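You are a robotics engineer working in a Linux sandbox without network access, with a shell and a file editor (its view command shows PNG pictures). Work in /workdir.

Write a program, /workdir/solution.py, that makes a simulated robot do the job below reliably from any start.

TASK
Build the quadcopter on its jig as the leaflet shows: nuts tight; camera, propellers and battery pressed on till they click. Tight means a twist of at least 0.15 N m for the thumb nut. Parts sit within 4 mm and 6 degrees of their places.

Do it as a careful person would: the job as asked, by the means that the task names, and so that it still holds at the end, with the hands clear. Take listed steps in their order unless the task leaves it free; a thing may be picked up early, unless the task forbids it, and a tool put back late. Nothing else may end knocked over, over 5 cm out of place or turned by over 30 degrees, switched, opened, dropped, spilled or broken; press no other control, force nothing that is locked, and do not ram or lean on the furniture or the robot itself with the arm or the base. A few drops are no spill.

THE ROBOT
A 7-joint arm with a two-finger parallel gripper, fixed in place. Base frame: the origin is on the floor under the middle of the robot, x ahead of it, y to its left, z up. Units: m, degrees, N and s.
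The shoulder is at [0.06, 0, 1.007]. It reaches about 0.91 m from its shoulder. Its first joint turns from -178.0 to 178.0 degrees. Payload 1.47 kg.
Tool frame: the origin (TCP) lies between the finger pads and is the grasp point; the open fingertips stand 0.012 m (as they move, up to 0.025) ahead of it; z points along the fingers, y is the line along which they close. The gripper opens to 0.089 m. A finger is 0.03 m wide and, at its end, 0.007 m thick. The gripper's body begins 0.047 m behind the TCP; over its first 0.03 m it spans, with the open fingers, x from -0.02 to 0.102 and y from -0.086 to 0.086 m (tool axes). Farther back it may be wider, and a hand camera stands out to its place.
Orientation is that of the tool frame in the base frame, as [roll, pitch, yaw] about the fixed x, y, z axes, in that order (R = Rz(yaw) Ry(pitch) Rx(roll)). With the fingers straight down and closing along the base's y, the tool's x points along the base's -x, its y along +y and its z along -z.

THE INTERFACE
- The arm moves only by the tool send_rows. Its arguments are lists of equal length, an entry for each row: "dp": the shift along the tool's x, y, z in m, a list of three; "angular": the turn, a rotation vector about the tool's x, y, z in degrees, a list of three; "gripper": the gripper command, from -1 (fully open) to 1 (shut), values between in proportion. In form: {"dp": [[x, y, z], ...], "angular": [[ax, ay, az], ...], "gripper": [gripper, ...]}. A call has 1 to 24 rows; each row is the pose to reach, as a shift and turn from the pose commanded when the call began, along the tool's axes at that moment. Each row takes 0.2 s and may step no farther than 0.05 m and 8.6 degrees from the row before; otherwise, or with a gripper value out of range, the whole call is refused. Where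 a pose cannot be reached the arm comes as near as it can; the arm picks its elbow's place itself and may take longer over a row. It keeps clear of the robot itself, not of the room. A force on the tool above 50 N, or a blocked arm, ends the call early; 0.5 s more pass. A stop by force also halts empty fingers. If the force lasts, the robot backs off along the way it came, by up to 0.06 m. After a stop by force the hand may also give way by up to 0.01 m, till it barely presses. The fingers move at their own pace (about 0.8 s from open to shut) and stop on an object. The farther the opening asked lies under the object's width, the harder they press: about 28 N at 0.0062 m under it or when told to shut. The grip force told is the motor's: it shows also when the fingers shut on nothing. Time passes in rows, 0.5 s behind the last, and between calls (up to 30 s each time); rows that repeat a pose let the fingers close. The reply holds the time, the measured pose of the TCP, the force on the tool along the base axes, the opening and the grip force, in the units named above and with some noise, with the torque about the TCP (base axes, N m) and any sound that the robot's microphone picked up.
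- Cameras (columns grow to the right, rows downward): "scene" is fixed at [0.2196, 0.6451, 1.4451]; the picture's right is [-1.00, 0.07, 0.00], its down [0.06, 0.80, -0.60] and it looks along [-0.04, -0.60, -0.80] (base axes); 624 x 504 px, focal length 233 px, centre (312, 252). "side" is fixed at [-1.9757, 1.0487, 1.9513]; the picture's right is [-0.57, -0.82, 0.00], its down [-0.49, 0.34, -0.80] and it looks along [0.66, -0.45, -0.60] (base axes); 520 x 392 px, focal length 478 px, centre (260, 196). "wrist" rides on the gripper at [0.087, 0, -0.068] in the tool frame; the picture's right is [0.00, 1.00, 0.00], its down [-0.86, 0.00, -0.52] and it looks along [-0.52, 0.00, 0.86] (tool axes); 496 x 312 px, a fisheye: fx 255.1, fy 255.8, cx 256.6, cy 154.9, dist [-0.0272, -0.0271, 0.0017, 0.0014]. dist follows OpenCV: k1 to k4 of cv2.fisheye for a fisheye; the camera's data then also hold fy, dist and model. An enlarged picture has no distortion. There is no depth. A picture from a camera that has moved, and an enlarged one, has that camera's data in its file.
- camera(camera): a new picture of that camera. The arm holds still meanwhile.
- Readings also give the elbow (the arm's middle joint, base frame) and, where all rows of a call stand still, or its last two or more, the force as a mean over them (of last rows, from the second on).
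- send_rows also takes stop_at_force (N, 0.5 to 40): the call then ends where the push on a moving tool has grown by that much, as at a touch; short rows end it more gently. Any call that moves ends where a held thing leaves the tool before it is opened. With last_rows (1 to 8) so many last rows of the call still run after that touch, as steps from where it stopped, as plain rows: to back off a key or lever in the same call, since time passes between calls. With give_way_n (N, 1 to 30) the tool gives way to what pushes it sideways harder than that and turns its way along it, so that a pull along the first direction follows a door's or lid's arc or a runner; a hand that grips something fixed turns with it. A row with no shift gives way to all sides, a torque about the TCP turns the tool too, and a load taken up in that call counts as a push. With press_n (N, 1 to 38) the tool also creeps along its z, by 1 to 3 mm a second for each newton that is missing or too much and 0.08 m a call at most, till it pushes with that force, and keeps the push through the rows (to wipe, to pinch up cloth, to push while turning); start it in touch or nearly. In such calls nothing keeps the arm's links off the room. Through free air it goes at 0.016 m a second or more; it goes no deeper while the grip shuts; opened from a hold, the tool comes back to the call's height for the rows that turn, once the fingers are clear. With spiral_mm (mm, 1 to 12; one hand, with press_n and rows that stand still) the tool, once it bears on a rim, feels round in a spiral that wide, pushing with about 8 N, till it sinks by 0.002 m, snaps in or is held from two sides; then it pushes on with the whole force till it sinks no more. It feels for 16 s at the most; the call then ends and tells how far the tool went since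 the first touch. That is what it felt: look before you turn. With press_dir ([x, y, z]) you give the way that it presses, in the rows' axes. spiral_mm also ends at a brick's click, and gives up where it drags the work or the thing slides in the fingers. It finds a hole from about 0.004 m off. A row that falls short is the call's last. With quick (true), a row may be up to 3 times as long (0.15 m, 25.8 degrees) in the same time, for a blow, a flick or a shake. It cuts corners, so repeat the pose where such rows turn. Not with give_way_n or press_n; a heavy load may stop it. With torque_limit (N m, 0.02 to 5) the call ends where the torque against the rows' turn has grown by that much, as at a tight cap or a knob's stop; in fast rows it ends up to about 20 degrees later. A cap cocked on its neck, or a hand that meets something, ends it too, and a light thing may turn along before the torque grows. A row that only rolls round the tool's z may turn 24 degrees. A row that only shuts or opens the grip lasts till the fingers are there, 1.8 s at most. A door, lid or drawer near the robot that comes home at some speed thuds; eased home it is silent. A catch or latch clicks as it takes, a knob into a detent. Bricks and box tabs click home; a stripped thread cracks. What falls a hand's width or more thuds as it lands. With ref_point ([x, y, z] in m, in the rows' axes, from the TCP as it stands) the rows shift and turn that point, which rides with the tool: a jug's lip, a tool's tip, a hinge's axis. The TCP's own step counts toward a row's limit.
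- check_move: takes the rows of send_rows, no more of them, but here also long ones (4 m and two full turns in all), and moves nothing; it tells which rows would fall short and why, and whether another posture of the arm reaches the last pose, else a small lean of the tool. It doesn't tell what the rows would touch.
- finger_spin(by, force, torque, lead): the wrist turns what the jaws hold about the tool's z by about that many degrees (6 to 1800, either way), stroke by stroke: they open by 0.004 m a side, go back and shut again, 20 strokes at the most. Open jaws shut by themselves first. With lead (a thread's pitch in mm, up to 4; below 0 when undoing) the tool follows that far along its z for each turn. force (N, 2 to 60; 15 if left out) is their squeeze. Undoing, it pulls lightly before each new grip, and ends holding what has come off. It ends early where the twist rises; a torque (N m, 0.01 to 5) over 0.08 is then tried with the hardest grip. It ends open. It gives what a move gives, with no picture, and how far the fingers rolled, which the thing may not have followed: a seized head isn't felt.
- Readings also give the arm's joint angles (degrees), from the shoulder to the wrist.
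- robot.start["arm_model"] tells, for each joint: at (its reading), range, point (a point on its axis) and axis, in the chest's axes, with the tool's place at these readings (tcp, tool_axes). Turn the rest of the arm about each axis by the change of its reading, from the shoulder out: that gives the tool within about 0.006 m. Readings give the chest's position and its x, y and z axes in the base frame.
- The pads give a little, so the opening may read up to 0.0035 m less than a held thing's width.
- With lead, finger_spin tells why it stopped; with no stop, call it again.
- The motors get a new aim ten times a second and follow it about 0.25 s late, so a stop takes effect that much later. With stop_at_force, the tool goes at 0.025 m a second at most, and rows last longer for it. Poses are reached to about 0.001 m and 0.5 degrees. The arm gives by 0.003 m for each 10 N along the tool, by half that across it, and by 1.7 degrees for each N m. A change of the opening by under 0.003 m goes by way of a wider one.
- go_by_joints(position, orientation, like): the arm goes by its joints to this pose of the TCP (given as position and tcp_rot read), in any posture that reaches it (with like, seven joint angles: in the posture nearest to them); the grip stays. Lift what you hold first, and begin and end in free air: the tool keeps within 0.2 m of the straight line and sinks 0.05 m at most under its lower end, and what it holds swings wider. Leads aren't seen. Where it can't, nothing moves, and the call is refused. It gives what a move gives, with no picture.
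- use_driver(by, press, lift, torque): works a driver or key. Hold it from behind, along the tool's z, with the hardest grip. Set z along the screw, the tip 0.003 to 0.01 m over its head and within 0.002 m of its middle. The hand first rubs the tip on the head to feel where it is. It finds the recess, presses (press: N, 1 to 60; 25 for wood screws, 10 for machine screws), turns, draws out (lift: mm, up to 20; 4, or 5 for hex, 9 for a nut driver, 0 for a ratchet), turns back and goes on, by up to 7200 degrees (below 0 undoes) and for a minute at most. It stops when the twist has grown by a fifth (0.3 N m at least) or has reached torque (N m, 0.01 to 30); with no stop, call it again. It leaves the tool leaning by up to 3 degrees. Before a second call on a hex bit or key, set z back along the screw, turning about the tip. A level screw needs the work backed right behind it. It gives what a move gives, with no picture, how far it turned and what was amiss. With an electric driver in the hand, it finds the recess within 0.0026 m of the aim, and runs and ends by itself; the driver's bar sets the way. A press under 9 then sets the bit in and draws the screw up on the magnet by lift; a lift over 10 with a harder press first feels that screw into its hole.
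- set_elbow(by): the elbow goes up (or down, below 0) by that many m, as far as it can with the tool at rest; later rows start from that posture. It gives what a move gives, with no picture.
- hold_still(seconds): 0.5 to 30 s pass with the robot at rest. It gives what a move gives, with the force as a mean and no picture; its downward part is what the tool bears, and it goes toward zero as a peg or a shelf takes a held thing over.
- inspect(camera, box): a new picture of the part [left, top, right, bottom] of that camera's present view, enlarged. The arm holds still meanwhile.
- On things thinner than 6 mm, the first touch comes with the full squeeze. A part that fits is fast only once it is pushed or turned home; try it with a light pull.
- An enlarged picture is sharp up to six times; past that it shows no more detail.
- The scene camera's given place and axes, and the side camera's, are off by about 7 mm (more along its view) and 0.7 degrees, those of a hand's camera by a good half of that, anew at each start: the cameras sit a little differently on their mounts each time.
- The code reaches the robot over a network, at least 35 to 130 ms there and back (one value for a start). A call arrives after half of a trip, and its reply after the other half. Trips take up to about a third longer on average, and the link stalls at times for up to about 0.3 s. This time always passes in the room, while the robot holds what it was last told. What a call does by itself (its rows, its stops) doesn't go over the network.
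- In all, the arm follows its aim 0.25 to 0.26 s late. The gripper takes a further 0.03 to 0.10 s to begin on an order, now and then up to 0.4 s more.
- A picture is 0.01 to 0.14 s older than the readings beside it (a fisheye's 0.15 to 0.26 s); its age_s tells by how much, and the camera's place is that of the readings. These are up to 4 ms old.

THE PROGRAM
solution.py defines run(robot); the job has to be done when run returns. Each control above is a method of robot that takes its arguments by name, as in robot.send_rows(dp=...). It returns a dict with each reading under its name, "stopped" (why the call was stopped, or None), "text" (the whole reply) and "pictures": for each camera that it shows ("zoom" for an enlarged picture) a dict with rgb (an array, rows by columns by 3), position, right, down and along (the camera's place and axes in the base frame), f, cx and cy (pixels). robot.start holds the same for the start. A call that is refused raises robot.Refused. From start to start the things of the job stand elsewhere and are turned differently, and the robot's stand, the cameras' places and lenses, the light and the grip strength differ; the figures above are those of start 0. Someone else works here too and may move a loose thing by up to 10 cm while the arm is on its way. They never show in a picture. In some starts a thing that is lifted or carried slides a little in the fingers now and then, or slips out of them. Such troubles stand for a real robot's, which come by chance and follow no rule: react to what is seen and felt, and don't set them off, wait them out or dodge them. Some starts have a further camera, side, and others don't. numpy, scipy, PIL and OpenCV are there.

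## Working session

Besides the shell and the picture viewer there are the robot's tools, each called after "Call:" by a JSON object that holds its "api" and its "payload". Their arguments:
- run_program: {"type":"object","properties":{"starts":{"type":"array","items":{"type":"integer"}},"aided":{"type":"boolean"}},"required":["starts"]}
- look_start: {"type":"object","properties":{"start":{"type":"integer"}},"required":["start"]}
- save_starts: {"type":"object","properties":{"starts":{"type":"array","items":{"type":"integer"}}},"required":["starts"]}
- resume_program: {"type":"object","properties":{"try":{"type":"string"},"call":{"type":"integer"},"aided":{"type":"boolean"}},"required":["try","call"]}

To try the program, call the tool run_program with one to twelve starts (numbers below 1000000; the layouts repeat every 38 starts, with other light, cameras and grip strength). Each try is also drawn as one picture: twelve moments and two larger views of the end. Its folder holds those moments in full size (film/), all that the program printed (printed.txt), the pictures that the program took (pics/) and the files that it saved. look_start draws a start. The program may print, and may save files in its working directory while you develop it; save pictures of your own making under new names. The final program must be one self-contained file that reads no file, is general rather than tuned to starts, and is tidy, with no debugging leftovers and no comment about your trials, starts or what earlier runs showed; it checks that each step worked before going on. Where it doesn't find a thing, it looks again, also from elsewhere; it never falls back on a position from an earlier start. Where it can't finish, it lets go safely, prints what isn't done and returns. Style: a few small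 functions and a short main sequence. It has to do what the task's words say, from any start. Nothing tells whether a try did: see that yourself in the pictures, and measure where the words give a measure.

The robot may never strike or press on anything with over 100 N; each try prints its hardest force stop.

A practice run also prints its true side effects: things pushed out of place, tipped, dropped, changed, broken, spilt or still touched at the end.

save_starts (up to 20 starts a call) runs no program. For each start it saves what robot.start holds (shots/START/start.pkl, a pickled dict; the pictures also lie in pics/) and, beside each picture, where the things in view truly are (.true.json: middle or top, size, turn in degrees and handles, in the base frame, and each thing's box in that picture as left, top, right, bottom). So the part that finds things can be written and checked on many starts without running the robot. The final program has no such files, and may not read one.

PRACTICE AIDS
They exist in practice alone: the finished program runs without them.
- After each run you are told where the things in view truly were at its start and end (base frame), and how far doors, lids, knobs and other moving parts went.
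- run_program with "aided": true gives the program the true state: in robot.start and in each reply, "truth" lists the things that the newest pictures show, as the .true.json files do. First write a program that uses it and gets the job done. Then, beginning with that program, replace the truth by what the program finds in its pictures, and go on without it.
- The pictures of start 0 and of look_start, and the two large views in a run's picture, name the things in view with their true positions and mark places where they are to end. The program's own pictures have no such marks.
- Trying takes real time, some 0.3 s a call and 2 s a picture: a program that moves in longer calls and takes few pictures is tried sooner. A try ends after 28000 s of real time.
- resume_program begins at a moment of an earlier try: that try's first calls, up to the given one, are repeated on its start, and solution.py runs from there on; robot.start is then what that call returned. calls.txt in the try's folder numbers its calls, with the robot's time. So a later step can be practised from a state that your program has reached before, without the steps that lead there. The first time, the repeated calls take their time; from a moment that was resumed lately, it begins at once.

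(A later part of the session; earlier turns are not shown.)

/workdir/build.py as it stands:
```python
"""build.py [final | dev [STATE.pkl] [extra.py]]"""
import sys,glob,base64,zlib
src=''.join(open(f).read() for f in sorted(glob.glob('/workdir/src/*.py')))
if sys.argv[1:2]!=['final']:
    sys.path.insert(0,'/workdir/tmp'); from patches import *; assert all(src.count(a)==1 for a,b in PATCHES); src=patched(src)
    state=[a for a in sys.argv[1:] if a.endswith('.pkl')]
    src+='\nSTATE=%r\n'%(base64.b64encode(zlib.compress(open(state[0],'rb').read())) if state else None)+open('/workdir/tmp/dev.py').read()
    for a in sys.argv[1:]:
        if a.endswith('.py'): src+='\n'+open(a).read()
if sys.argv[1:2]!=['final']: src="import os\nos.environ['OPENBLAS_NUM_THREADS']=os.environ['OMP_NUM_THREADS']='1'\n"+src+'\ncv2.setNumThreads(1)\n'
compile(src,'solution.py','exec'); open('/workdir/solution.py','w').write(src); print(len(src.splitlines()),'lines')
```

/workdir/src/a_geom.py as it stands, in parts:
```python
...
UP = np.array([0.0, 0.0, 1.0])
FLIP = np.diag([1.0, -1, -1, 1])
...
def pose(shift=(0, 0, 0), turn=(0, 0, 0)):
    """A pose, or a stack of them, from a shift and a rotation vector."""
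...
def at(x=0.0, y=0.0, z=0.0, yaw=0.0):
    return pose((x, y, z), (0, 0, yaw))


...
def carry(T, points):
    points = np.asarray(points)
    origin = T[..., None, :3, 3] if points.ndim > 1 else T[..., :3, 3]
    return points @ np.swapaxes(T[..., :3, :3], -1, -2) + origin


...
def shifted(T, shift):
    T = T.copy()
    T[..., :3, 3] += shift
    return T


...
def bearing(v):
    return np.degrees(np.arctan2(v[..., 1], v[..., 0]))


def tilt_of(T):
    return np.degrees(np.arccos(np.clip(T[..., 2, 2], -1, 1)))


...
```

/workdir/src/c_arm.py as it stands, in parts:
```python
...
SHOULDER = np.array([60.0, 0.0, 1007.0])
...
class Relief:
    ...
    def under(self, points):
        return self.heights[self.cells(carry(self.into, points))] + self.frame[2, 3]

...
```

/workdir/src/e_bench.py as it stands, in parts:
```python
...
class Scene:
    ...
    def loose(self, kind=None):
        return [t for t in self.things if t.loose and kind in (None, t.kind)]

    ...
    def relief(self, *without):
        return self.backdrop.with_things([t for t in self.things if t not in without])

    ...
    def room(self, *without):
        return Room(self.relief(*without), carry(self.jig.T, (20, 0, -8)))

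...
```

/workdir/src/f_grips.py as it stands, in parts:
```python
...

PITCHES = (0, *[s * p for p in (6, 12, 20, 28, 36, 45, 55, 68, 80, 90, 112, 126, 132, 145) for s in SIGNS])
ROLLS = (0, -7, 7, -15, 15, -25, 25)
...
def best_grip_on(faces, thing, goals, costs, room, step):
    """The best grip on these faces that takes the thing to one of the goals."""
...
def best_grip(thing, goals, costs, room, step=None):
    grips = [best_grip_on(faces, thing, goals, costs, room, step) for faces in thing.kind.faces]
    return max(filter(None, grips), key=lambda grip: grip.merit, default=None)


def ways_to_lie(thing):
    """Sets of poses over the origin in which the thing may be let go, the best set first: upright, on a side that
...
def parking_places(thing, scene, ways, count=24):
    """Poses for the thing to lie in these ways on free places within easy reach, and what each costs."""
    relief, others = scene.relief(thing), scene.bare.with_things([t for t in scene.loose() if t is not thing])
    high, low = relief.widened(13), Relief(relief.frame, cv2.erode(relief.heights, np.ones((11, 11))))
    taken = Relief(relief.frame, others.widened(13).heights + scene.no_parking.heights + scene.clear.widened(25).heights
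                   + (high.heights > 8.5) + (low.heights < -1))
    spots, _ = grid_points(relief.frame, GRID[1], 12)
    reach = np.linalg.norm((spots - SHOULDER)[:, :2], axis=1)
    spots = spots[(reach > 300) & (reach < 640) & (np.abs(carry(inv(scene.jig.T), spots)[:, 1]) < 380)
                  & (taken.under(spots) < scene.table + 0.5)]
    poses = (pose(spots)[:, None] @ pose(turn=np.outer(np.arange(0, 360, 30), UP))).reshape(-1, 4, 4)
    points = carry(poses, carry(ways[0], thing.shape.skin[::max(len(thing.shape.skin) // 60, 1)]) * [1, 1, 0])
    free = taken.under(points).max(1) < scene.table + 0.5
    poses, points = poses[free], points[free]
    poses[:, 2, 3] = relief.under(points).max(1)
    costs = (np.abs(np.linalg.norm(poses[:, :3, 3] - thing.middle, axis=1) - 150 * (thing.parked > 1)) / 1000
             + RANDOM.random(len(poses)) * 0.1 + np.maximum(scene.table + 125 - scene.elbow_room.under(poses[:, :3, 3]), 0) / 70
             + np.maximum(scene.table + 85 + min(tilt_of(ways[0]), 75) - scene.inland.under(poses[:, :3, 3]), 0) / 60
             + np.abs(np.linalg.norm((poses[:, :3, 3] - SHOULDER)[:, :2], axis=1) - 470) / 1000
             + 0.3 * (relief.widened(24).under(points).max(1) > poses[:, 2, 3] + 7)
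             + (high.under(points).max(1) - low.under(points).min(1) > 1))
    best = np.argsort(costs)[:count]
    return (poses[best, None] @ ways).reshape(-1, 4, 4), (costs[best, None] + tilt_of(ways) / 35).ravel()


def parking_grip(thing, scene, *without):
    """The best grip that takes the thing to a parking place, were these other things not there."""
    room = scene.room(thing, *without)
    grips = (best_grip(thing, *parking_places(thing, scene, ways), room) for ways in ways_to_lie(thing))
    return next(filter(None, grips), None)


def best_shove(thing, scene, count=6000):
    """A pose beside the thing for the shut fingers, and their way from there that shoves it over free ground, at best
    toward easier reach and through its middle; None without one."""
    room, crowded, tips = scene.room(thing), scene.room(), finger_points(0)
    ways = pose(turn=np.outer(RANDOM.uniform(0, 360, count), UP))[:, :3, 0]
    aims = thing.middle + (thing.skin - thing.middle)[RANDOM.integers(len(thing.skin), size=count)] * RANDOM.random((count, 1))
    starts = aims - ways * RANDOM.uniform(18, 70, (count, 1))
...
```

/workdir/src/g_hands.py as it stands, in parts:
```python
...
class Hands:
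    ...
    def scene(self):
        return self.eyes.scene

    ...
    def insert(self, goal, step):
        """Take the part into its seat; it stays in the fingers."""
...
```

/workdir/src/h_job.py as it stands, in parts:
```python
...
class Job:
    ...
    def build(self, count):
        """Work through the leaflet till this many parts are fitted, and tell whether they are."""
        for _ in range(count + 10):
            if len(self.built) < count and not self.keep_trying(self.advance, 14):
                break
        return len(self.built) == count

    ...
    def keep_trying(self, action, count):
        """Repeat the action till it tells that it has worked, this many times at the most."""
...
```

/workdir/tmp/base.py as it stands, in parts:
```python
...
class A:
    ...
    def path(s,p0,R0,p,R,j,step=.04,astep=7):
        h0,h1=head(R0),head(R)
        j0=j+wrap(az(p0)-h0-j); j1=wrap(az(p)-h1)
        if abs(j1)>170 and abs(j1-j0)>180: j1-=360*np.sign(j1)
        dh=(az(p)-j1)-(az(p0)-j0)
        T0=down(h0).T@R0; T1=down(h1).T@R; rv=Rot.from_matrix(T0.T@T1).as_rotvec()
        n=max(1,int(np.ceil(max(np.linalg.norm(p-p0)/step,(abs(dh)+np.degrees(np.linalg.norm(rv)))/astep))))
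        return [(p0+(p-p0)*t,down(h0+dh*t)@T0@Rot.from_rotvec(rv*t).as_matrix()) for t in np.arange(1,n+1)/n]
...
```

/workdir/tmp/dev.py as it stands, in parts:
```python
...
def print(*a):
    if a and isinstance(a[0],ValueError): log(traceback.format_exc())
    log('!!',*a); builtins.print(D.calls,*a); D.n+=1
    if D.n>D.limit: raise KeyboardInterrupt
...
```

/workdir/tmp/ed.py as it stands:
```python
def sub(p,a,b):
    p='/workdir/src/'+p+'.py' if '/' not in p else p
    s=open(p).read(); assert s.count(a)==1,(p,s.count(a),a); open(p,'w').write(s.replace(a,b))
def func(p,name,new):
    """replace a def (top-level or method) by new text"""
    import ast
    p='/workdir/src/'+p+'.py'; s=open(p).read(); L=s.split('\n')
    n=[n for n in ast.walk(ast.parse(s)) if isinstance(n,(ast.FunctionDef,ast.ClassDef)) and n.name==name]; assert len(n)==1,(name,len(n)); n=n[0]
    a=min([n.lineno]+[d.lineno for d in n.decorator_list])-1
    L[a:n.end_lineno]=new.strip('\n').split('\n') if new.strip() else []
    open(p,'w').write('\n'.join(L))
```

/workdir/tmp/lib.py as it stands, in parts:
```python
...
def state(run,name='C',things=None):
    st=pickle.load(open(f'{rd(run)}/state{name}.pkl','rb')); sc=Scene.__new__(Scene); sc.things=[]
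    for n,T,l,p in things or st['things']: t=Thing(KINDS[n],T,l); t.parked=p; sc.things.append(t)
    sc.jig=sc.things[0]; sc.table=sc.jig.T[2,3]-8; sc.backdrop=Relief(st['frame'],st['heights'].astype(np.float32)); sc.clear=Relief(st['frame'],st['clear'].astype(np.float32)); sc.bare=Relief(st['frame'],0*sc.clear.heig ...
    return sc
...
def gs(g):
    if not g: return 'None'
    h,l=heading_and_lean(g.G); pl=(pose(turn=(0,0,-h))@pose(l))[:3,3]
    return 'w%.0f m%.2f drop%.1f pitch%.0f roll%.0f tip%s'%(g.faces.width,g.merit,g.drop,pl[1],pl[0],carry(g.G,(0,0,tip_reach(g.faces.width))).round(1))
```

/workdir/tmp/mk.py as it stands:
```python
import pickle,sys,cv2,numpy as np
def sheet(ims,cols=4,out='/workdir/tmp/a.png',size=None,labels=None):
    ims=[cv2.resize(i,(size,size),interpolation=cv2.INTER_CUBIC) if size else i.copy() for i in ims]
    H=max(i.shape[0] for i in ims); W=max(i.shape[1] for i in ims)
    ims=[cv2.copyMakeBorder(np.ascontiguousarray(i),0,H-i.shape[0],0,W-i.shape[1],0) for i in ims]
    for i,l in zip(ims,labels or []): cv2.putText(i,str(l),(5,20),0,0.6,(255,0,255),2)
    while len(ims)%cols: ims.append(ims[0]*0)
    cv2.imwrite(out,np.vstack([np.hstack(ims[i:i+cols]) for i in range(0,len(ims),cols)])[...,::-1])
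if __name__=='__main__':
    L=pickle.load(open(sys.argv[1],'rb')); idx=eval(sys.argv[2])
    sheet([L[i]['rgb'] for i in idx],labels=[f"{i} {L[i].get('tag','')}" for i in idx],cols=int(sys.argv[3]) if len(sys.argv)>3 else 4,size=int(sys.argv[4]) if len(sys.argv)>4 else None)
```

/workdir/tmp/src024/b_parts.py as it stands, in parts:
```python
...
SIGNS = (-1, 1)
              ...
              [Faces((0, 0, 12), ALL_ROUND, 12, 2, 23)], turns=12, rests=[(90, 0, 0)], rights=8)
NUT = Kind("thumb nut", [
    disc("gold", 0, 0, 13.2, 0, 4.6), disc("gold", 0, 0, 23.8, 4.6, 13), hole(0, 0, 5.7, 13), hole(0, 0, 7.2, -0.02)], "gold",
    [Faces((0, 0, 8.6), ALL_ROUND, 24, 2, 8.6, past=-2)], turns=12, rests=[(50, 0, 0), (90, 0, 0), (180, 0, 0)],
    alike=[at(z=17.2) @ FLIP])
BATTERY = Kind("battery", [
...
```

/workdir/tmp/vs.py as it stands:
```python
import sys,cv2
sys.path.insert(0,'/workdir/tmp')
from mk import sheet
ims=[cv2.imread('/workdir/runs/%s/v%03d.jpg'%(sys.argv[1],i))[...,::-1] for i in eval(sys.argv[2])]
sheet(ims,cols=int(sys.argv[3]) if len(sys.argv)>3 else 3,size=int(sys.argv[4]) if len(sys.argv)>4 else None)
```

```bash
cd /workdir && python tmp/vs.py 026_start79 "[147,152,153,155,157,159,160,161]" 4 400; for r in runs/02[0-9]*; do grep -v "  \. " $r/out.txt | grep -A22 "nut slipped" | grep -E "slipped|found thumb|parked thumb|find thumb" | cut -c13-70 | sed 's/thumb nut//; s/fit[0-9.]*//; s/at\[[^]]*\]//' | tr -s ' ' | tr '\n' ';' | sed "s|^|$r |"; [ -n "$(grep 'nut slipped' $r/out.txt)" ] && echo; done; cat tmp/lib.py
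```

```text
runs/020_start5 !! the slipped out of the fingers; + found t1 ;find t1 [134, 135];find t3 TRUE d[0.5 0.;
runs/021_start43 !! the slipped out of the fingers; + found t164 TRUE ;find t163 TRUE d[-0.2;find t164 TRUE d[ 0.4;parked t90 TRUE d[-5.;find t90 TRUE d[-0.4 ;parked t12 TRUE d[-1.;find t3 TRUE d[-0.4 ;
runs/025_start102 !! the slipped out of the fingers; + found t1 ;find t1 [144, 145];find t2 [150, 151];
runs/025_start80 !! the slipped out of the fingers; + found t1 ;find t0 [128, 129];find t2 [134, 135];
runs/026_start101 !! the slipped out of the fingers; + found t178 ;find t180 [145, 146];!! the slipped out of the fingers; + found t178 ;find t177 [150, 151];parked t110 ;find t89 [154, 155];parked t12 ;find t3 [158, 159];
runs/026_start79 !! the slipped out of the fingers; + found t179 ;find t2 [140, 141];find t179 [146, 147];!! the slipped out of the fingers; + found t178 ;find t178 [167, 168];!! the slipped out of the fingers; + found t178 ;find t179 [172, 173];parked t179 ;find t179 [176, 177];parked t179 ;find t178 [180, 181];!! the slipped out of the fingers; + found t179 ;find t179 [185, 186];parked t110 ;find t178 [189, 190];parked t178 ;find t180 [193, 194];
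import pickle,sys,time,os
sys.path.insert(0,'/workdir/tmp')
from mk import sheet
for _f in ('a_geom','b_parts','c_arm','d_vision','e_bench','f_grips','g_hands','h_job'):
    if os.path.exists(f'/workdir/src/{_f}.py'): exec(compile(__import__('patches').patched(open(f'/workdir/src/{_f}.py').read()),_f,'exec'))
np.set_printoptions(precision=2,suppress=True,linewidth=150)
STARTS=(0,1,2,4,5,6,7,8,9,10,11)
def pics(s): return pickle.load(open(f'/workdir/runs/008_start{s}/log.pkl','rb'))
def start(s): return pickle.load(open(f'/workdir/shots/{s}/start.pkl','rb'))
def overlay(v,items,scale=1,gamma=.75):
    im=cv2.resize(v.rgb,None,fx=scale,fy=scale,interpolation=cv2.INTER_CUBIC); im=(255*(im/255.)**gamma).astype(np.uint8)
    for sh,T in items:
        k,out,ci,co=sh.outline(carry(inv(T),v.eye))
        for u,a,b in zip((v.project(sh.points[k],T)+.5)*scale-.5,ci,co):
            if abs(u).max()<5000: cv2.circle(im,(int(u[0]*16),int(u[1]*16)),6,(0,255,0) if a!=b else (255,0,255),-1,cv2.LINE_AA,4)
    return im
PAL=np.array([(0,0,0),(90,120,150),(190,170,110),(30,30,30),(150,150,150),(255,255,255),(0,0,0),(0,0,80),(255,0,0),(255,120,0),(200,150,0),(0,0,0),(255,255,0),(0,200,0),(0,200,200),(0,60,255),(160,0,255)],np.uint8)
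def classes(v):
    p=v.planes.astype(int).copy(); p[0]=60; p[6]=0; p[7]=0; p[11]=0; im=PAL[p.argmax(0)]; im[p.argmax(0)==0]=(255,150,255); return im
KINDS={k.name:k for k in [JIG,*CARDS,*SEARCH_ORDER]}
def rd(run): return run if '/' in run else '/workdir/runs/'+run
def pk(run,i): return pickle.load(open(f'{rd(run)}/p{i:03d}.pkl','rb'))
def view(run,i,holding=False):
    d=pk(run,i); p=dict(d['picture']); p['rgb']=cv2.imdecode(p['rgb'],1); v=View(p,d['T'].copy(),d['gains']); v.d=d; v.index=i
    v.in_front=[(finger_solids(d['opening']),d['tool'])]
    if not d['held']: v.hidden|=v.mask(*v.in_front[0])
    return v
def state(run,name='C',things=None):
    st=pickle.load(open(f'{rd(run)}/state{name}.pkl','rb')); sc=Scene.__new__(Scene); sc.things=[]
    for n,T,l,p in things or st['things']: t=Thing(KINDS[n],T,l); t.parked=p; sc.things.append(t)
    sc.jig=sc.things[0]; sc.table=sc.jig.T[2,3]-8; sc.backdrop=Relief(st['frame'],st['heights'].astype(np.float32)); sc.clear=Relief(st['frame'],st['clear'].astype(np.float32)); sc.bare=Relief(st['frame'],0*sc.clear.heights); sc.elbow_room=Relief(st['frame'],cv2.distanceTransform(np.uint8(sc.backdrop.heights<120),cv2.DIST_L2,5)); sc.inland=Relief(st['frame'],cv2.distanceTransform(np.uint8(sc.backdrop.heights>-100),cv2.DIST_L2,5)); sc.st=st; sc.reserve()
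    return sc
def ps(T): return '%s %s'%(T[:3,3].round(2),turn_of(T).round(1))
def gs(g):
    if not g: return 'None'
    h,l=heading_and_lean(g.G); pl=(pose(turn=(0,0,-h))@pose(l))[:3,3]
    return 'w%.0f m%.2f drop%.1f pitch%.0f roll%.0f tip%s'%(g.faces.width,g.merit,g.drop,pl[1],pl[0],carry(g.G,(0,0,tip_reach(g.faces.width))).round(1))
```

View /workdir/tmp/a.png

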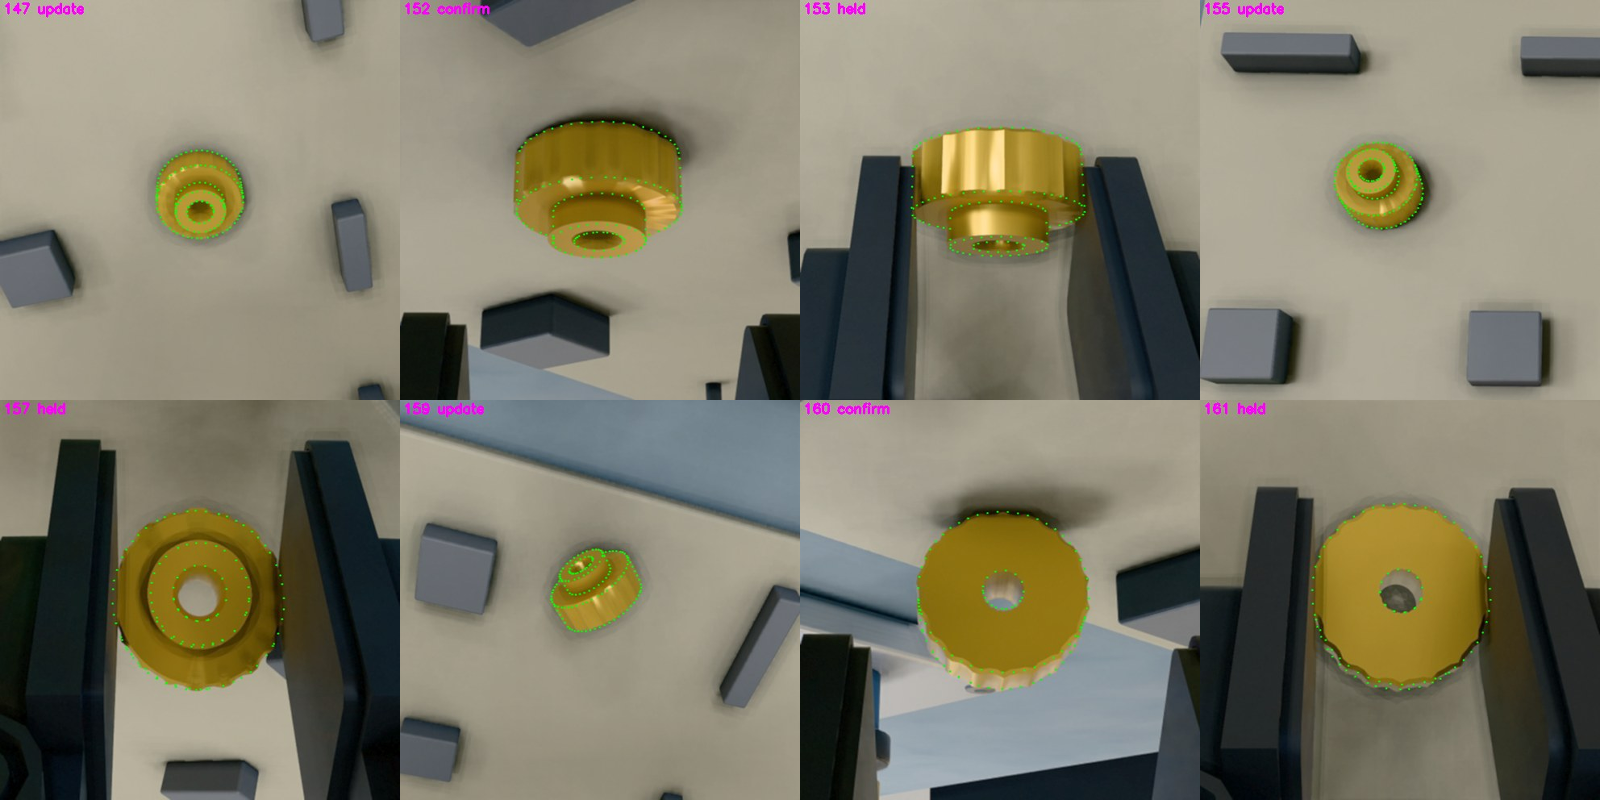

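```bash
cd /workdir && cat > tmp/t11.py <<'E'
import sys,glob,re; sys.path.insert(0,'/workdir/tmp')
from lib import *
cv2.setNumThreads(1)
G=best_grip.__globals__
mode=sys.argv[1]
if 'p' in mode: G['PITCHES']=(0, *[s * p for p in (6, 12, 20, 28, 36, 45, 55, 68, 80, 90, 112, 120, 126, 132, 138, 145, 152, 160) for s in SIGNS])
class St: near=(0,99); fix=None; drop=1
if 'd' in mode: St.drop=2.5
G['suits']=lambda step,G_:np.ones(len(G_),bool)
for run,places in ('026_start79',[(17,225),(69,114),(19,257),(20,172),(100,-150)]),('026_start101',[(60,130),(-60,-130),(150,40),(0,250)]):
  sc=state(run,'13')
  for x,y in places:
    nut=sc.loose(NUT)[0]; P=carry(sc.jig.T,(x,y,0)); z=sc.relief(nut).under(P)
    nut.T=shifted(FLIP,(P[0],P[1],z+13)); room=sc.room(nut); out=[]
    for tilt in (90,96,102,106,110):
        ways=pose(turn=[(tilt,0,0)]); lowest=carry(ways,NUT.shape.corners)[...,2].min(1)
        ways=shifted(ways,-carry(ways,NUT.shape.middle)*[1,1,0]-np.outer(lowest,UP))
        g=best_grip(nut,*parking_places(nut,sc,ways),room,St)
        out.append('%d: %s'%(tilt,'-' if not g else gs(g).split('tip')[0][4:]))
    print(run[4:],x,y,' | '.join(out),flush=True)
E
(python tmp/t11.py n > tmp/o0.txt 2>&1 & python tmp/t11.py p > tmp/o1.txt 2>&1; wait); cat tmp/o0.txt; echo; cat tmp/o1.txt;  python tmp/t11.py pd
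```

```text
start79 17 225 90: - | 96: - | 102: - | 106: - | 110: -
start79 69 114 90: - | 96: - | 102: - | 106: m-5.01 drop1.0 pitch126 roll-0  | 110: m-4.53 drop0.6 pitch126 roll-0 
start79 19 257 90: - | 96: - | 102: - | 106: - | 110: -
start79 20 172 90: - | 96: - | 102: m-4.69 drop0.0 pitch132 roll0  | 106: m-4.44 drop1.0 pitch132 roll0  | 110: m-4.43 drop0.2 pitch132 roll0 
start79 100 -150 90: - | 96: - | 102: - | 106: - | 110: -
start101 60 130 90: - | 96: - | 102: - | 106: - | 110: -
start101 -60 -130 90: - | 96: - | 102: - | 106: - | 110: -
start101 150 40 90: m-4.33 drop0.7 pitch-145 roll0  | 96: m-4.44 drop0.0 pitch-145 roll0  | 102: m-4.52 drop1.0 pitch126 roll0  | 106: m-4.49 drop0.0 pitch126 roll-0  | 110: m-4.56 drop0.4 pitch132 roll-0 
start101 0 250 90: - | 96: - | 102: - | 106: - | 110: -

start79 17 225 90: - | 96: - | 102: m-4.97 drop1.0 pitch-160 roll0  | 106: m-4.56 drop0.0 pitch-160 roll0  | 110: m-4.64 drop0.0 pitch-160 roll0 
start79 69 114 90: - | 96: - | 102: - | 106: m-5.02 drop1.0 pitch126 roll-0  | 110: m-4.52 drop0.6 pitch126 roll-0 
start79 19 257 90: - | 96: - | 102: m-4.52 drop0.5 pitch-160 roll0  | 106: m-4.57 drop0.0 pitch-160 roll0  | 110: m-4.65 drop0.0 pitch-160 roll0 
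start79 20 172 90: - | 96: - | 102: m-4.73 drop1.0 pitch132 roll0  | 106: m-4.43 drop1.0 pitch132 roll0  | 110: m-4.44 drop0.2 pitch132 roll0 
start79 100 -150 90: - | 96: - | 102: - | 106: - | 110: -
start101 60 130 90: - | 96: - | 102: - | 106: - | 110: -
start101 -60 -130 90: - | 96: - | 102: - | 106: - | 110: -
start101 150 40 90: m-4.35 drop0.7 pitch-145 roll0  | 96: m-4.30 drop1.0 pitch120 roll-0  | 102: m-4.42 drop0.0 pitch-152 roll0  | 106: m-4.44 drop0.0 pitch120 roll-0  | 110: m-4.52 drop0.4 pitch-160 roll0 
start101 0 250 90: - | 96: - | 102: - | 106: - | 110: m-4.98 drop1.0 pitch120 roll-0 
start79 17 225 90: - | 96: - | 102: m-4.81 drop2.5 pitch-152 roll0  | 106: m-4.56 drop0.0 pitch-160 roll0  | 110: m-4.97 drop2.5 pitch-160 roll0 
start79 69 114 90: - | 96: - | 102: m-4.73 drop2.5 pitch126 roll-0  | 106: m-4.70 drop2.5 pitch126 roll-0  | 110: m-4.52 drop0.6 pitch126 roll-0 
start79 19 257 90: - | 96: - | 102: m-4.52 drop0.5 pitch-160 roll0  | 106: m-4.57 drop0.0 pitch-160 roll0  | 110: m-4.65 drop0.0 pitch-160 roll0 
start79 20 172 90: - | 96: m-4.62 drop1.4 pitch132 roll0  | 102: m-4.47 drop2.5 pitch132 roll0  | 106: m-4.42 drop2.0 pitch132 roll0  | 110: m-4.44 drop0.2 pitch132 roll0 
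start79 100 -150 90: - | 96: - | 102: - | 106: - | 110: -
start101 60 130 90: - | 96: - | 102: - | 106: - | 110: -
start101 -60 -130 90: - | 96: - | 102: - | 106: - | 110: -
start101 150 40 90: m-4.27 drop2.4 pitch-152 roll0  | 96: m-4.29 drop1.1 pitch120 roll-0  | 102: m-4.42 drop0.0 pitch-152 roll0  | 106: m-4.44 drop0.0 pitch120 roll-0  | 110: m-4.52 drop0.4 pitch-160 roll0 
start101 0 250 90: - | 96: - | 102: - | 106: m-5.18 drop2.5 pitch120 roll-0  | 110: m-4.75 drop2.5 pitch120 roll-0 
```

```bash
cd /workdir && cat > tmp/t11.py <<'E'
import sys,glob,re; sys.path.insert(0,'/workdir/tmp')
from lib import *
cv2.setNumThreads(1)
G=best_grip.__globals__
mode=sys.argv[1]
if 'p' in mode: G['PITCHES']=(0, *[s * p for p in (6, 12, 20, 28, 36, 45, 55, 68, 80, 90, 112, 126, 132, 145, 156) for s in SIGNS])
for run,places in ('026_start79',[(17,225),(69,114),(19,257),(20,172),(100,-150)]),('026_start101',[(60,130),(-60,-130),(150,40),(0,250)]):
  sc=state(run,'13')
  for x,y in places:
    nut=sc.loose(NUT)[0]; P=carry(sc.jig.T,(x,y,0)); z=sc.relief(nut).under(P)
    nut.T=shifted(FLIP,(P[0],P[1],z+13)); room=sc.room(nut); out=[]; t0=time.time()
    for tilt in (90,102,110):
        ways=pose(turn=[(tilt,0,0)]); lowest=carry(ways,NUT.shape.corners)[...,2].min(1)
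        ways=shifted(ways,-carry(ways,NUT.shape.middle)*[1,1,0]-np.outer(lowest,UP))
        goals,costs=parking_places(nut,sc,ways)
        gg=[best_grip(nut,goals@W,costs,room) for W in NUT.twins[:6]]; g=max(filter(None,gg),key=lambda g:g.merit,default=None)
        out.append('%d: %d %s'%(tilt,sum(map(bool,gg)),'-' if not g else gs(g).split('tip')[0][4:]))
    print(run[4:],x,y,round(np.linalg.norm((P-SHOULDER)[:2])),' | '.join(out),'%.1f'%(time.time()-t0),flush=True)
E
(python tmp/t11.py n > tmp/o0.txt 2>&1 & python tmp/t11.py p > tmp/o1.txt 2>&1; wait); cat tmp/o0.txt; echo; cat tmp/o1.txt
```

```text
start79 17 225 505 90: 0 - | 102: 1 m-4.55 drop1.0 pitch126 roll-0  | 110: 2 m-4.54 drop0.2 pitch132 roll0  6.1
start79 69 114 415 90: 0 - | 102: 2 m-4.30 drop1.0 pitch126 roll0  | 110: 4 m-4.42 drop0.0 pitch126 roll0  6.0
start79 19 257 519 90: 0 - | 102: 1 m-4.59 drop1.0 pitch126 roll-0  | 110: 2 m-4.57 drop1.0 pitch126 roll0  5.8
start79 20 172 481 90: 0 - | 102: 3 m-4.68 drop0.0 pitch132 roll0  | 110: 6 m-4.43 drop0.2 pitch132 roll0  6.6
start79 100 -150 396 90: 0 - | 102: 3 m-4.88 drop0.0 pitch132 roll0  | 110: 4 m-4.61 drop0.2 pitch132 roll0  6.1
start101 60 130 514 90: 0 - | 102: 0 - | 110: 0 - 5.0
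start101 -60 -130 578 90: 0 - | 102: 0 - | 110: 0 - 4.3
start101 150 40 394 90: 3 m-4.26 drop1.0 pitch-145 roll-0  | 102: 4 m-4.25 drop0.0 pitch-145 roll-0  | 110: 5 m-4.42 drop0.0 pitch-145 roll-0  6.6
start101 0 250 627 90: 0 - | 102: 0 - | 110: 0 - 3.4

start79 17 225 505 90: 0 - | 102: 4 m-4.55 drop1.0 pitch126 roll-0  | 110: 6 m-4.55 drop0.2 pitch132 roll0  7.1
start79 69 114 415 90: 0 - | 102: 2 m-4.31 drop1.0 pitch126 roll0  | 110: 4 m-4.43 drop0.0 pitch126 roll0  6.3
start79 19 257 519 90: 0 - | 102: 2 m-4.75 drop0.0 pitch-156 roll0  | 110: 2 m-4.58 drop1.0 pitch126 roll0  6.9
start79 20 172 481 90: 0 - | 102: 6 m-4.74 drop1.0 pitch132 roll0  | 110: 6 m-4.43 drop0.2 pitch132 roll0  7.1
start79 100 -150 396 90: 0 - | 102: 3 m-4.88 drop0.0 pitch-156 roll0  | 110: 4 m-4.61 drop0.2 pitch132 roll0  6.8
start101 60 130 514 90: 0 - | 102: 0 - | 110: 0 - 5.2
start101 -60 -130 578 90: 0 - | 102: 1 m-4.81 drop0.0 pitch-156 roll0  | 110: 1 m-4.96 drop0.0 pitch-156 roll0  5.4
start101 150 40 394 90: 3 m-4.26 drop1.0 pitch-145 roll-0  | 102: 5 m-4.29 drop0.0 pitch-145 roll-0  | 110: 6 m-4.38 drop0.5 pitch-156 roll0  6.4
start101 0 250 627 90: 0 - | 102: 0 - | 110: 0 - 5.2
```

```bash
cd /workdir && python - <<'E'
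import sys; sys.path.insert(0,'tmp')
from ed import *
sub('f_grips','112, 126, 132, 145)','112, 126, 132, 145, 156)')
sub('b_parts','''    alike=[at(z=17.2) @ FLIP])''','''    rights=16, alike=[at(z=17.2) @ FLIP])''')
func('f_grips','parking_grip','''
def parking_grip(thing, scene, *without):
    """The best grip that takes the thing to a parking place, were these other things not there.
    A round thing that lies upside down may be tipped up toward any side."""
    room = scene.room(thing, *without)
    spins = thing.kind.twins[:6 if tilt_of(thing.T) > 150 else 1]
    for ways in ways_to_lie(thing):
        goals, costs = parking_places(thing, scene, ways)
        grip = best_of(best_grip(thing, goals @ spin, costs, room) for spin in spins)
        if grip:
            return grip
    return None
''')
func('f_grips','best_grip','''
def best_of(grips):
    return max(filter(None, grips), key=lambda grip: grip.merit, default=None)


def best_grip(thing, goals, costs, room, step=None):
    return best_of(best_grip_on(faces, thing, goals, costs, room, step) for faces in thing.kind.faces)
''')
sub('f_grips','''    poses[:, 2, 3] = relief.under(points).max(1)
''','''    poses[:, 2, 3], tilt = relief.under(points).max(1), tilt_of(ways[0])
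''')
sub('f_grips','min(tilt_of(ways[0]), 75)','min(tilt, 75)')
sub('f_grips','''axis=1) - 470) / 1000
''','''axis=1) - 470 + tilt / 3) * (1 + tilt / 45) / 1000
''')
sub('h_job','self.keep_trying(self.advance, 14)','self.keep_trying(self.advance, 30)')
E
cat > tmp/t12.py <<'E'
import sys,glob,re; sys.path.insert(0,'/workdir/tmp')
from lib import *
cv2.setNumThreads(1)
run,places=[('026_start79',[(17,225),(69,114),(19,257),(20,172),(100,-150),(-130,0)]),('026_start101',[(60,130),(-60,-130),(150,40),(0,250),(-130,100)])][int(sys.argv[1])]
sc=state(run,'13')
for x,y in places:
    nut=sc.loose(NUT)[0]; P=carry(sc.jig.T,(x,y,0)); z=sc.relief(nut).under(P); nut.parked=0
    nut.T=shifted(FLIP,(P[0],P[1],z+13)); out=[]; t0=time.time()
    for k in range(5):
        g=parking_grip(nut,sc)
        if not g: out.append('None'); break
        t=tilt_of(g.goal); out.append('t%.0f r%.0f %s'%(t,np.linalg.norm((g.goal[:3,3]-SHOULDER)[:2]),gs(g).split('tip')[0].split('drop')[1]))
        nut.T=g.goal; nut.parked+=1
        if t<40: break
        if t<130:
            ways=pose(turn=(90,0,0)); h=bearing(g.goal[:3,2]); T=pose(turn=(0,0,h+90))@ways; m=carry(g.goal,NUT.shape.middle); nut.T=shifted(T,(m[0],m[1],sc.relief(nut).under(m)+11.9)-carry(T,NUT.shape.middle))
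    print(run[4:],x,y,round(np.linalg.norm((P-SHOULDER)[:2])),' | '.join(out),'%.1f'%(time.time()-t0),flush=True)
E
(python tmp/t12.py 0 > tmp/o0.txt 2>&1 & python tmp/t12.py 1 > tmp/o1.txt 2>&1; wait); cat tmp/o0.txt tmp/o1.txt
grep -v "  \. " runs/026_start101/out.txt | sed -n '/STEP 18/,$p' | cut -c1-170;  grep -v "  \. " runs/026_start87/out.txt | sed -n '/STEP 7/,/STEP 8/p' | cut -c1-170
```

```text
start79 17 225 505 t106 r469 1.0 pitch132 roll0  | t16 r470 1.0 pitch45 roll0  11.5
start79 69 114 415 t106 r465 0.0 pitch126 roll0  | t16 r469 1.0 pitch55 roll0  8.7
start79 19 257 519 t100 r488 0.0 pitch-156 roll0  | t16 r473 0.1 pitch-68 roll0  9.9
start79 20 172 481 t106 r470 1.0 pitch132 roll0  | t10 r476 1.0 pitch-68 roll0  11.0
start79 100 -150 396 t106 r474 1.0 pitch132 roll0  | t16 r532 1.0 pitch-80 roll0  10.0
start79 -130 0 597 t100 r474 0.0 pitch-156 roll-0  | t16 r464 1.0 pitch55 roll0  9.8
start101 60 130 514 t180 r500 0.0 pitch156 roll0  | t106 r504 0.0 pitch126 roll0  | t0 r533 0.0 pitch36 roll0  19.4
start101 -60 -130 578 t100 r500 0.0 pitch-156 roll0  | t16 r502 1.0 pitch55 roll0  8.0
start101 150 40 394 t90 r502 1.0 pitch-145 roll-0  | t16 r500 1.0 pitch55 roll0  7.3
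start101 0 250 627 t180 r552 0.0 pitch156 roll-0  | t100 r557 1.0 pitch126 roll0  | t0 r531 0.0 pitch36 roll0  20.3
start101 -130 100 679 t106 r496 0.0 pitch126 roll0  | t16 r500 1.0 pitch55 roll0  8.2
 927 1554.4 ==== STEP 18 battery real 2018 cpu 95 mem 554
 931 1560.7 find battery fit1.04 at[173. 409.   4.] t1  [188, 189]
 931 1560.7 !! the fingers cannot get at the battery
 935 1568.9 find battery fit1.04 at[173. 409.   4.] t2  [190, 191]
 935 1568.9 !! the fingers cannot get at the battery
 939 1576.5 find battery fit1.04 at[172. 409.   4.] t2  [192, 193]
 975 1627.4 find battery fit1.04 at[173. 409.   5.] t2  [210, 211]
 975 1627.4 pick battery w54 m-0.43 drop1.0 pitch28 roll14 tip[ 0.7  1.2 14.3] to [ 92. 280.  -2.]
 978 1637.5 confirm True 212 [-0.03 -0.02 -0.14] [-0.2 -0.  -0.1]
 981 1642.6    left 0.1
 985 1648.0 held 213 3.93  | 0.24 d[-0. -0. -0.] r[-0.   0.1  0. ] | 0.90 d[1.2 2.1 3.1] r[-12.2  12.3  -0.9] 
 987 1650.5 held 214 0.87  | 0.68 d[-0.   0.  -0.1] r[-0.  -0.4 -0.1] | 0.79 d[0.2 0.2 0.8] r[-1.9  2.6 -2.6] 
 988 1653.6    left 3.5
 991 1656.9 parked battery fit1.04 at[ 92. 280.   9.] t0 
 996 1665.2 find battery fit1.04 at[ 92. 279.  10.] t1  [215, 216]
 996 1665.2 pick battery w30 m1.69 drop0.0 pitch0 roll0 tip[0. 0. 6.] to [-0. -0. 48.]
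 998 1669.5 confirm True 217 [-0.19 -0.09 -0.16] [-0.1  0.4 -0.1]
1001 1674.5    left 0.1
1005 1679.8 held 218 0.17  | 0.64 d[0.1 0.  0.1] r[ 0.6  0.1 -0.2] | 0.63 d[ 0.3  0.1 -0.1] r[ 0.9  0.3 -0.1] 
1010 1686.4    left 2.3
1010 1686.4 lowered True 0.9
1010 1686.4 inserted [-0.42  0.23  0.86] [0. 0. 0.]
1011 1688.0    left 6.8
1012 1690.0    left 8.8
1015 1693.2 rub (2.2,) [-0.5 -0.3 -0.1]
1016 1695.0    left 8.0
1023 1704.6    left 6.5
1024 1706.0 BUILT battery [ 0. -0.  0.] [ 0. -0. -0.] 
1028 1710.7 final nut [-0.18 -1.01 -0.86] [-0. -0.  0.] 
1032 1716.8 final nut [-0.42 -1.26 -0.76] [-0. -0.  0.] 
1036 1722.8 end picture 223
1036 1722.8 end picture 224
1037 1724.4 END real 2217 cpu 106
 380  666.5 ==== STEP 7 flight controller real 751 cpu 64 mem 512
 384  674.0 find flight controller fit1.03 at[ 91. 234.   8.] t0  [106, 107]
 384  674.0 pick flight controller w41 m0.80 drop0.0 pitch0 roll0 tip[0.  0.  3.6] to [-0.  0. 29.]
 386  677.7 confirm True 108 [-0.02 -0.06  0.09] [-0.1  0.1  0. ]
 389  682.6    left 6.8
 390  683.4 !! the fingers met something at the flight controller
 395  690.0 find flight controller fit1.03 at[ 91. 234.   8.] t0  [109, 110]
 395  690.0 pick flight controller w41 m1.02 drop0.0 pitch0 roll0 tip[0.  0.  3.5] to [-0.  0. 29.]
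 397  693.7 confirm True 111 [-0.03 -0.11  0.13] [-0.1  0.   0. ]
 400  698.5    left 6.3
 401  699.4 !! the fingers met something at the flight controller
 406  705.9 find flight controller fit1.02 at[ 91. 234.   8.] t0  [112, 113]
 438  751.1    + found thumb nut fit1.05 at[174. 146.   6.] t2 
 438  751.1    + found red propeller fit1.06 at[ 150. -313.    3.] t0 
 438  751.1    + found thumb nut fit1.03 at[ 53. 410.  -2.] t8 
 438  751.1    + found top plate fit1.02 at[-35. 331.  11.] t1 
 438  751.1    + found battery fit0.94 at[ 93. 299.  10.] t3 
 438  751.1    + found sleeve fit1.02 at[173. -16.   4.] t7 
 438  751.1    + found red propeller fit1.02 at[-309. -261.   -4.] t0 
 442  762.9 find battery fit1.02 at[ 92. 300.  10.] t1  [130, 131]
 442  762.9 pick battery w30 m1.23 drop0.0 pitch0 roll0 tip[0.  0.  2.6] to [116. 316.  -0.]
 444  768.0 confirm True 132 [-0.24 -0.11 -0.24] [-0.1  0.6 -0.1]
 447  773.3    left 0.4
 451  778.0 held 133 0.43  | 0.63 d[-0.3  0.1 -0.3] r[ 0.3  0.1 -0.2] | 0.65 d[-0.5  0.1 -0.2] r[ 0.4  0.  -0.2] 
 452  781.2    left 1.2
 455  784.8 parked battery fit1.02 at[116. 316.  12.] t0 
 460  792.1 find flight controller fit1.01 at[ 91. 234.   8.] t0  [134, 135]
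 460  792.1 pick flight controller w41 m1.70 drop1.0 pitch0 roll0 tip[ 0.  0. -1.] to [-0.  0. 29.]
 462  797.2 confirm True 136 [-0.05 -0.1  -0.24] [-0.1 -0.1  0. ]
 465  802.5    left 0.5
 469  808.2 held 137 0.67  | 0.78 d[-0.5  0.1 -0.5] r[0.1 0.6 0.2] | 0.81 d[-0.6  0.1 -0.3] r[0.3 0.6 0.3] 
 474  816.8    left 0.8
 474  816.8 lowered True 1.8
 474  816.8 inserted [0.48 0.22 1.83] [-0.3 -0.1 -0. ]
 481  826.2 check flight controller True 0.90 0.90 [ 1.01  0.55 -0.31] [0.  0.  0.5] 139 
 481  826.2 BUILT flight controller [ 1.02  0.55 -0.  ] [0.  0.  0.5] 
 481  826.2 ==== STEP 8 camera real 920 cpu 77 mem 512
```

```bash
cd /workdir && python - <<'E'
import sys,cv2; sys.path.insert(0,'tmp')
from mk import sheet
ims=[cv2.imread('runs/026_start%s/v%03d.jpg'%a)[...,::-1] for a in [(87,106),(87,107),(87,108),(87,130),(101,188),(101,189),(101,212),(101,218)]]
sheet(ims,cols=4,size=420)
E
sed -n '/^ 384/,/^ 390/p' runs/026_start87/out.txt | cut -c1-200; sed -n '/^1010.*inserted/,/^1024/p' runs/026_start101/out.txt | cut -c1-220
```

```text
 384  674.0 find flight controller fit1.03 at[ 91. 234.   8.] t0  [106, 107]
 384  674.0 pick flight controller w41 m0.80 drop0.0 pitch0 roll0 tip[0.  0.  3.6] to [-0.  0. 29.]
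 385  677.7   . send_rows 11 {} z811.0 j2,21,9,118,-6,42,-29 F [0.4, 0.6, 0.2] M [0.0, 0.0, 0.01] o48.7 g0  
 386  677.7 confirm True 108 [-0.02 -0.06  0.09] [-0.1  0.1  0. ]
 387  679.2   . send_rows 3 {'stop_at_force': 5} z801.9 j2,22,9,118,-5,41,-29 F [-0.5, 0.2, 0.2] M [-0.03, 0.01, -0.01] o48.7 g0  
 388  680.4   . send_rows 3 {'stop_at_force': 5} z792.8 j2,23,9,118,-6,40,-29 F [-0.5, -0.7, 0.2] M [-0.01, 0.01, 0.01] o48.7 g0  
 389  682.6   . send_rows 10 {'stop_at_force': 3} z785.3 j3,24,9,118,-6,38,-29 F [-0.2, 0.1, 0.4] M [-0.01, -0.03, 0.02] o48.7 g1 STOP row 8: touch 
 389  682.6    left 6.8
 390  683.4   . send_rows 1 {} z815.1 j2,20,9,118,-5,42,-30 F [-0.2, -1.3, -0.6] M [0.0, -0.01, -0.01] o48.7 g0  
1010 1686.4 inserted [-0.42  0.23  0.86] [0. 0. 0.]
1011 1688.0   . send_rows 5 {'stop_at_force': 9} z827.1 j24,21,11,114,-6,45,-7 F [0.0, 0.0, 1.7] M [0.01, 0.0, 0.0] o30.1 g20 STOP row 5: touch 
1011 1688.0    left 6.8
1012 1690.0   . send_rows 6 {'stop_at_force': 14} z827.2 j24,22,11,114,-6,45,-7 F [-1.5, 0.2, 0.6] M [0.0, 0.04, 0.03] o30.1 g21 STOP row 6: touch 
1012 1690.0    left 8.8
1013 1690.8   . send_rows 1 {} z827.1 j24,21,11,114,-6,45,-7 F [0.6, 0.4, 2.5] M [0.05, -0.02, -0.03] o30.1 g21  
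1014 1692.4   . send_rows 22 {'stop_at_force': 5} z827.1 j24,21,11,114,-6,45,-6 F [0.4, 0.5, 2.2] M [0.01, -0.02, -0.03] o30.1 g21 STOP row 6: touch 
1015 1693.2   . send_rows 1 {} z827.1 j24,21,11,114,-6,45,-6 F [1.0, 0.8, 1.8] M [0.03, -0.01, 0.02] o30.1 g21  
1015 1693.2 rub (2.2,) [-0.5 -0.3 -0.1]
1016 1695.0   . send_rows 6 {'stop_at_force': 12} z827.1 j24,21,11,114,-6,45,-6 F [-0.3, -1.3, 2.7] M [0.0, 0.02, 0.01] o30.1 g20 STOP row 6: touch 
1016 1695.0    left 8.0
1017 1695.7   . send_rows 1 {} z827.2 j24,21,11,114,-7,45,-6 F [0.2, -1.5, 0.4] M [-0.05, -0.01, 0.03] o30.1 g21  
1018 1696.9   . send_rows 2 {} z827.2 j24,21,11,114,-7,45,-6 F [0.4, -0.4, 0.3] M [-0.02, -0.01, -0.02] o38.4 g0  
1019 1698.0   . send_rows 3 {} z840.6 j24,20,11,114,-6,47,-6 F [-0.4, 0.4, 0.4] M [0.03, 0.01, 0.0] o38.4 g0  
1020 1699.0   . send_rows 2 {} z858.9 j24,18,12,113,-6,49,-7 F [-0.5, 1.0, 0.6] M [0.0, 0.02, -0.02] o38.4 g0  
1021 1700.3   . send_rows 2 {} z858.9 j24,18,12,113,-6,49,-7 F [-0.8, 0.7, -0.8] M [0.06, 0.0, 0.02] o0.0 g15  
1022 1701.2   . send_rows 2 {'stop_at_force': 4} z852.2 j23,19,12,113,-5,49,-7 F [0.1, -0.4, 0.0] M [-0.02, -0.02, -0.03] o0.0 g16  
1023 1704.6   . send_rows 14 {'stop_at_force': 10} z844.8 j23,20,12,113,-6,48,-7 F [0.2, -0.1, 0.6] M [0.01, 0.01, 0.01] o0.0 g15 STOP row 14: touch heard: snap
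1023 1704.6    left 6.5
1024 1706.0   . send_rows 4 {} z859.1 j23,19,12,112,-5,50,-8 F [0.2, 0.6, -0.9] M [0.01, 0.02, 0.0] o0.0 g16  
```

View /workdir/tmp/a.png

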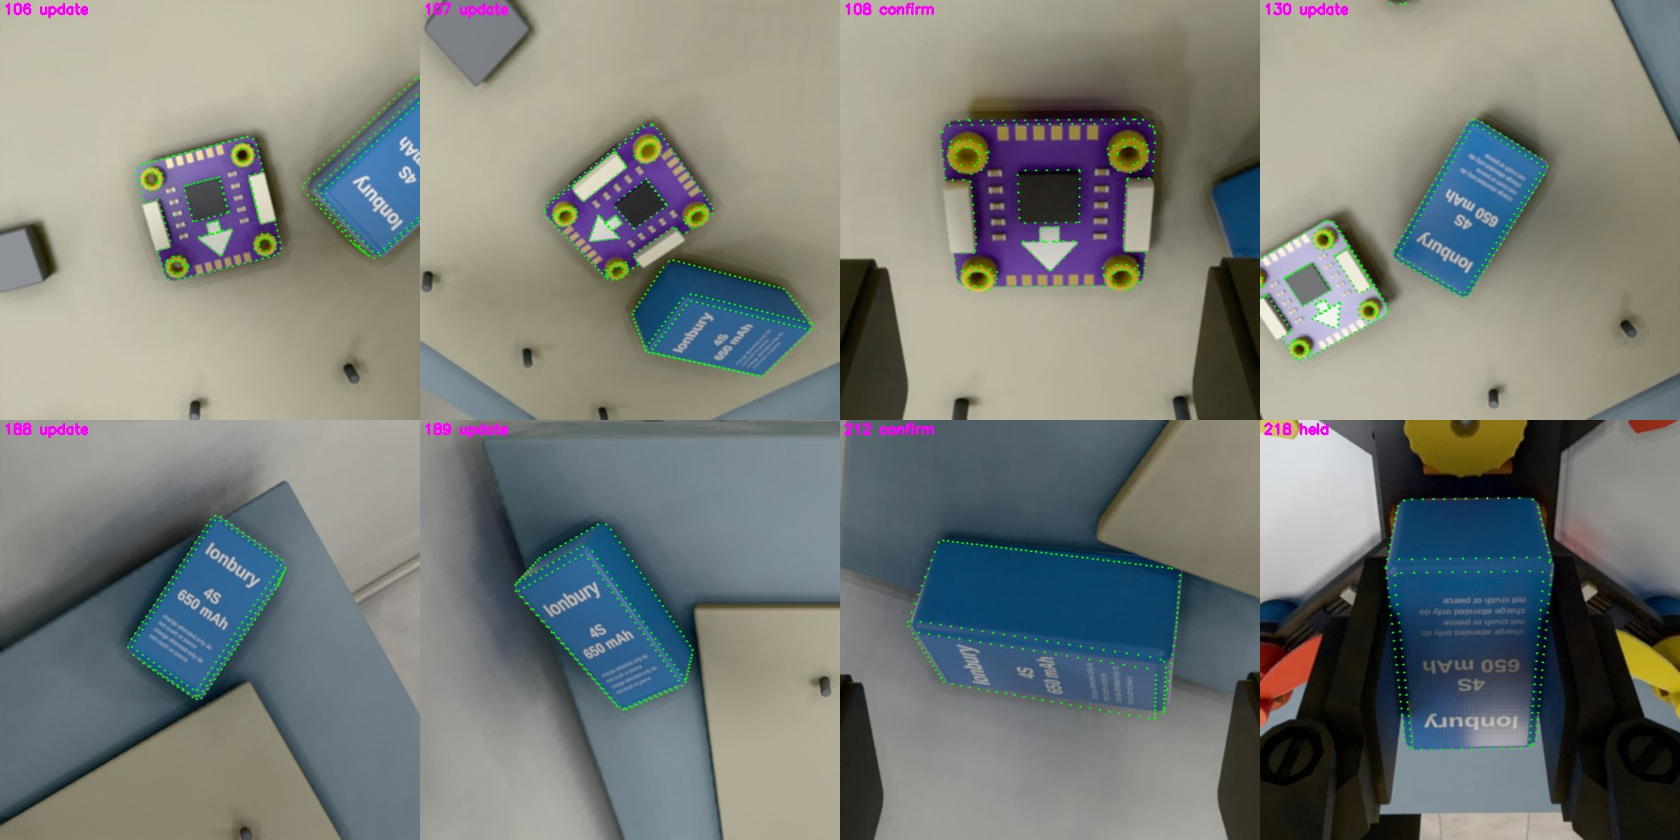

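```bash
cd /workdir && rm -rf tmp/src026 && cp -r src tmp/src026 && python build.py && (timeout 500 python tmp/fake.py 025_start76 2 0.05 | tail -2); df -h /workdir | tail -1
```

```text
2199 lines
pick battery w30 m0.91 drop0.0 pitch20 roll0 tip[ 0.2 -0.  11.5]
calls 663 time 1246.700000000002
/dev/vda        252G   17G   65G  21% /
```

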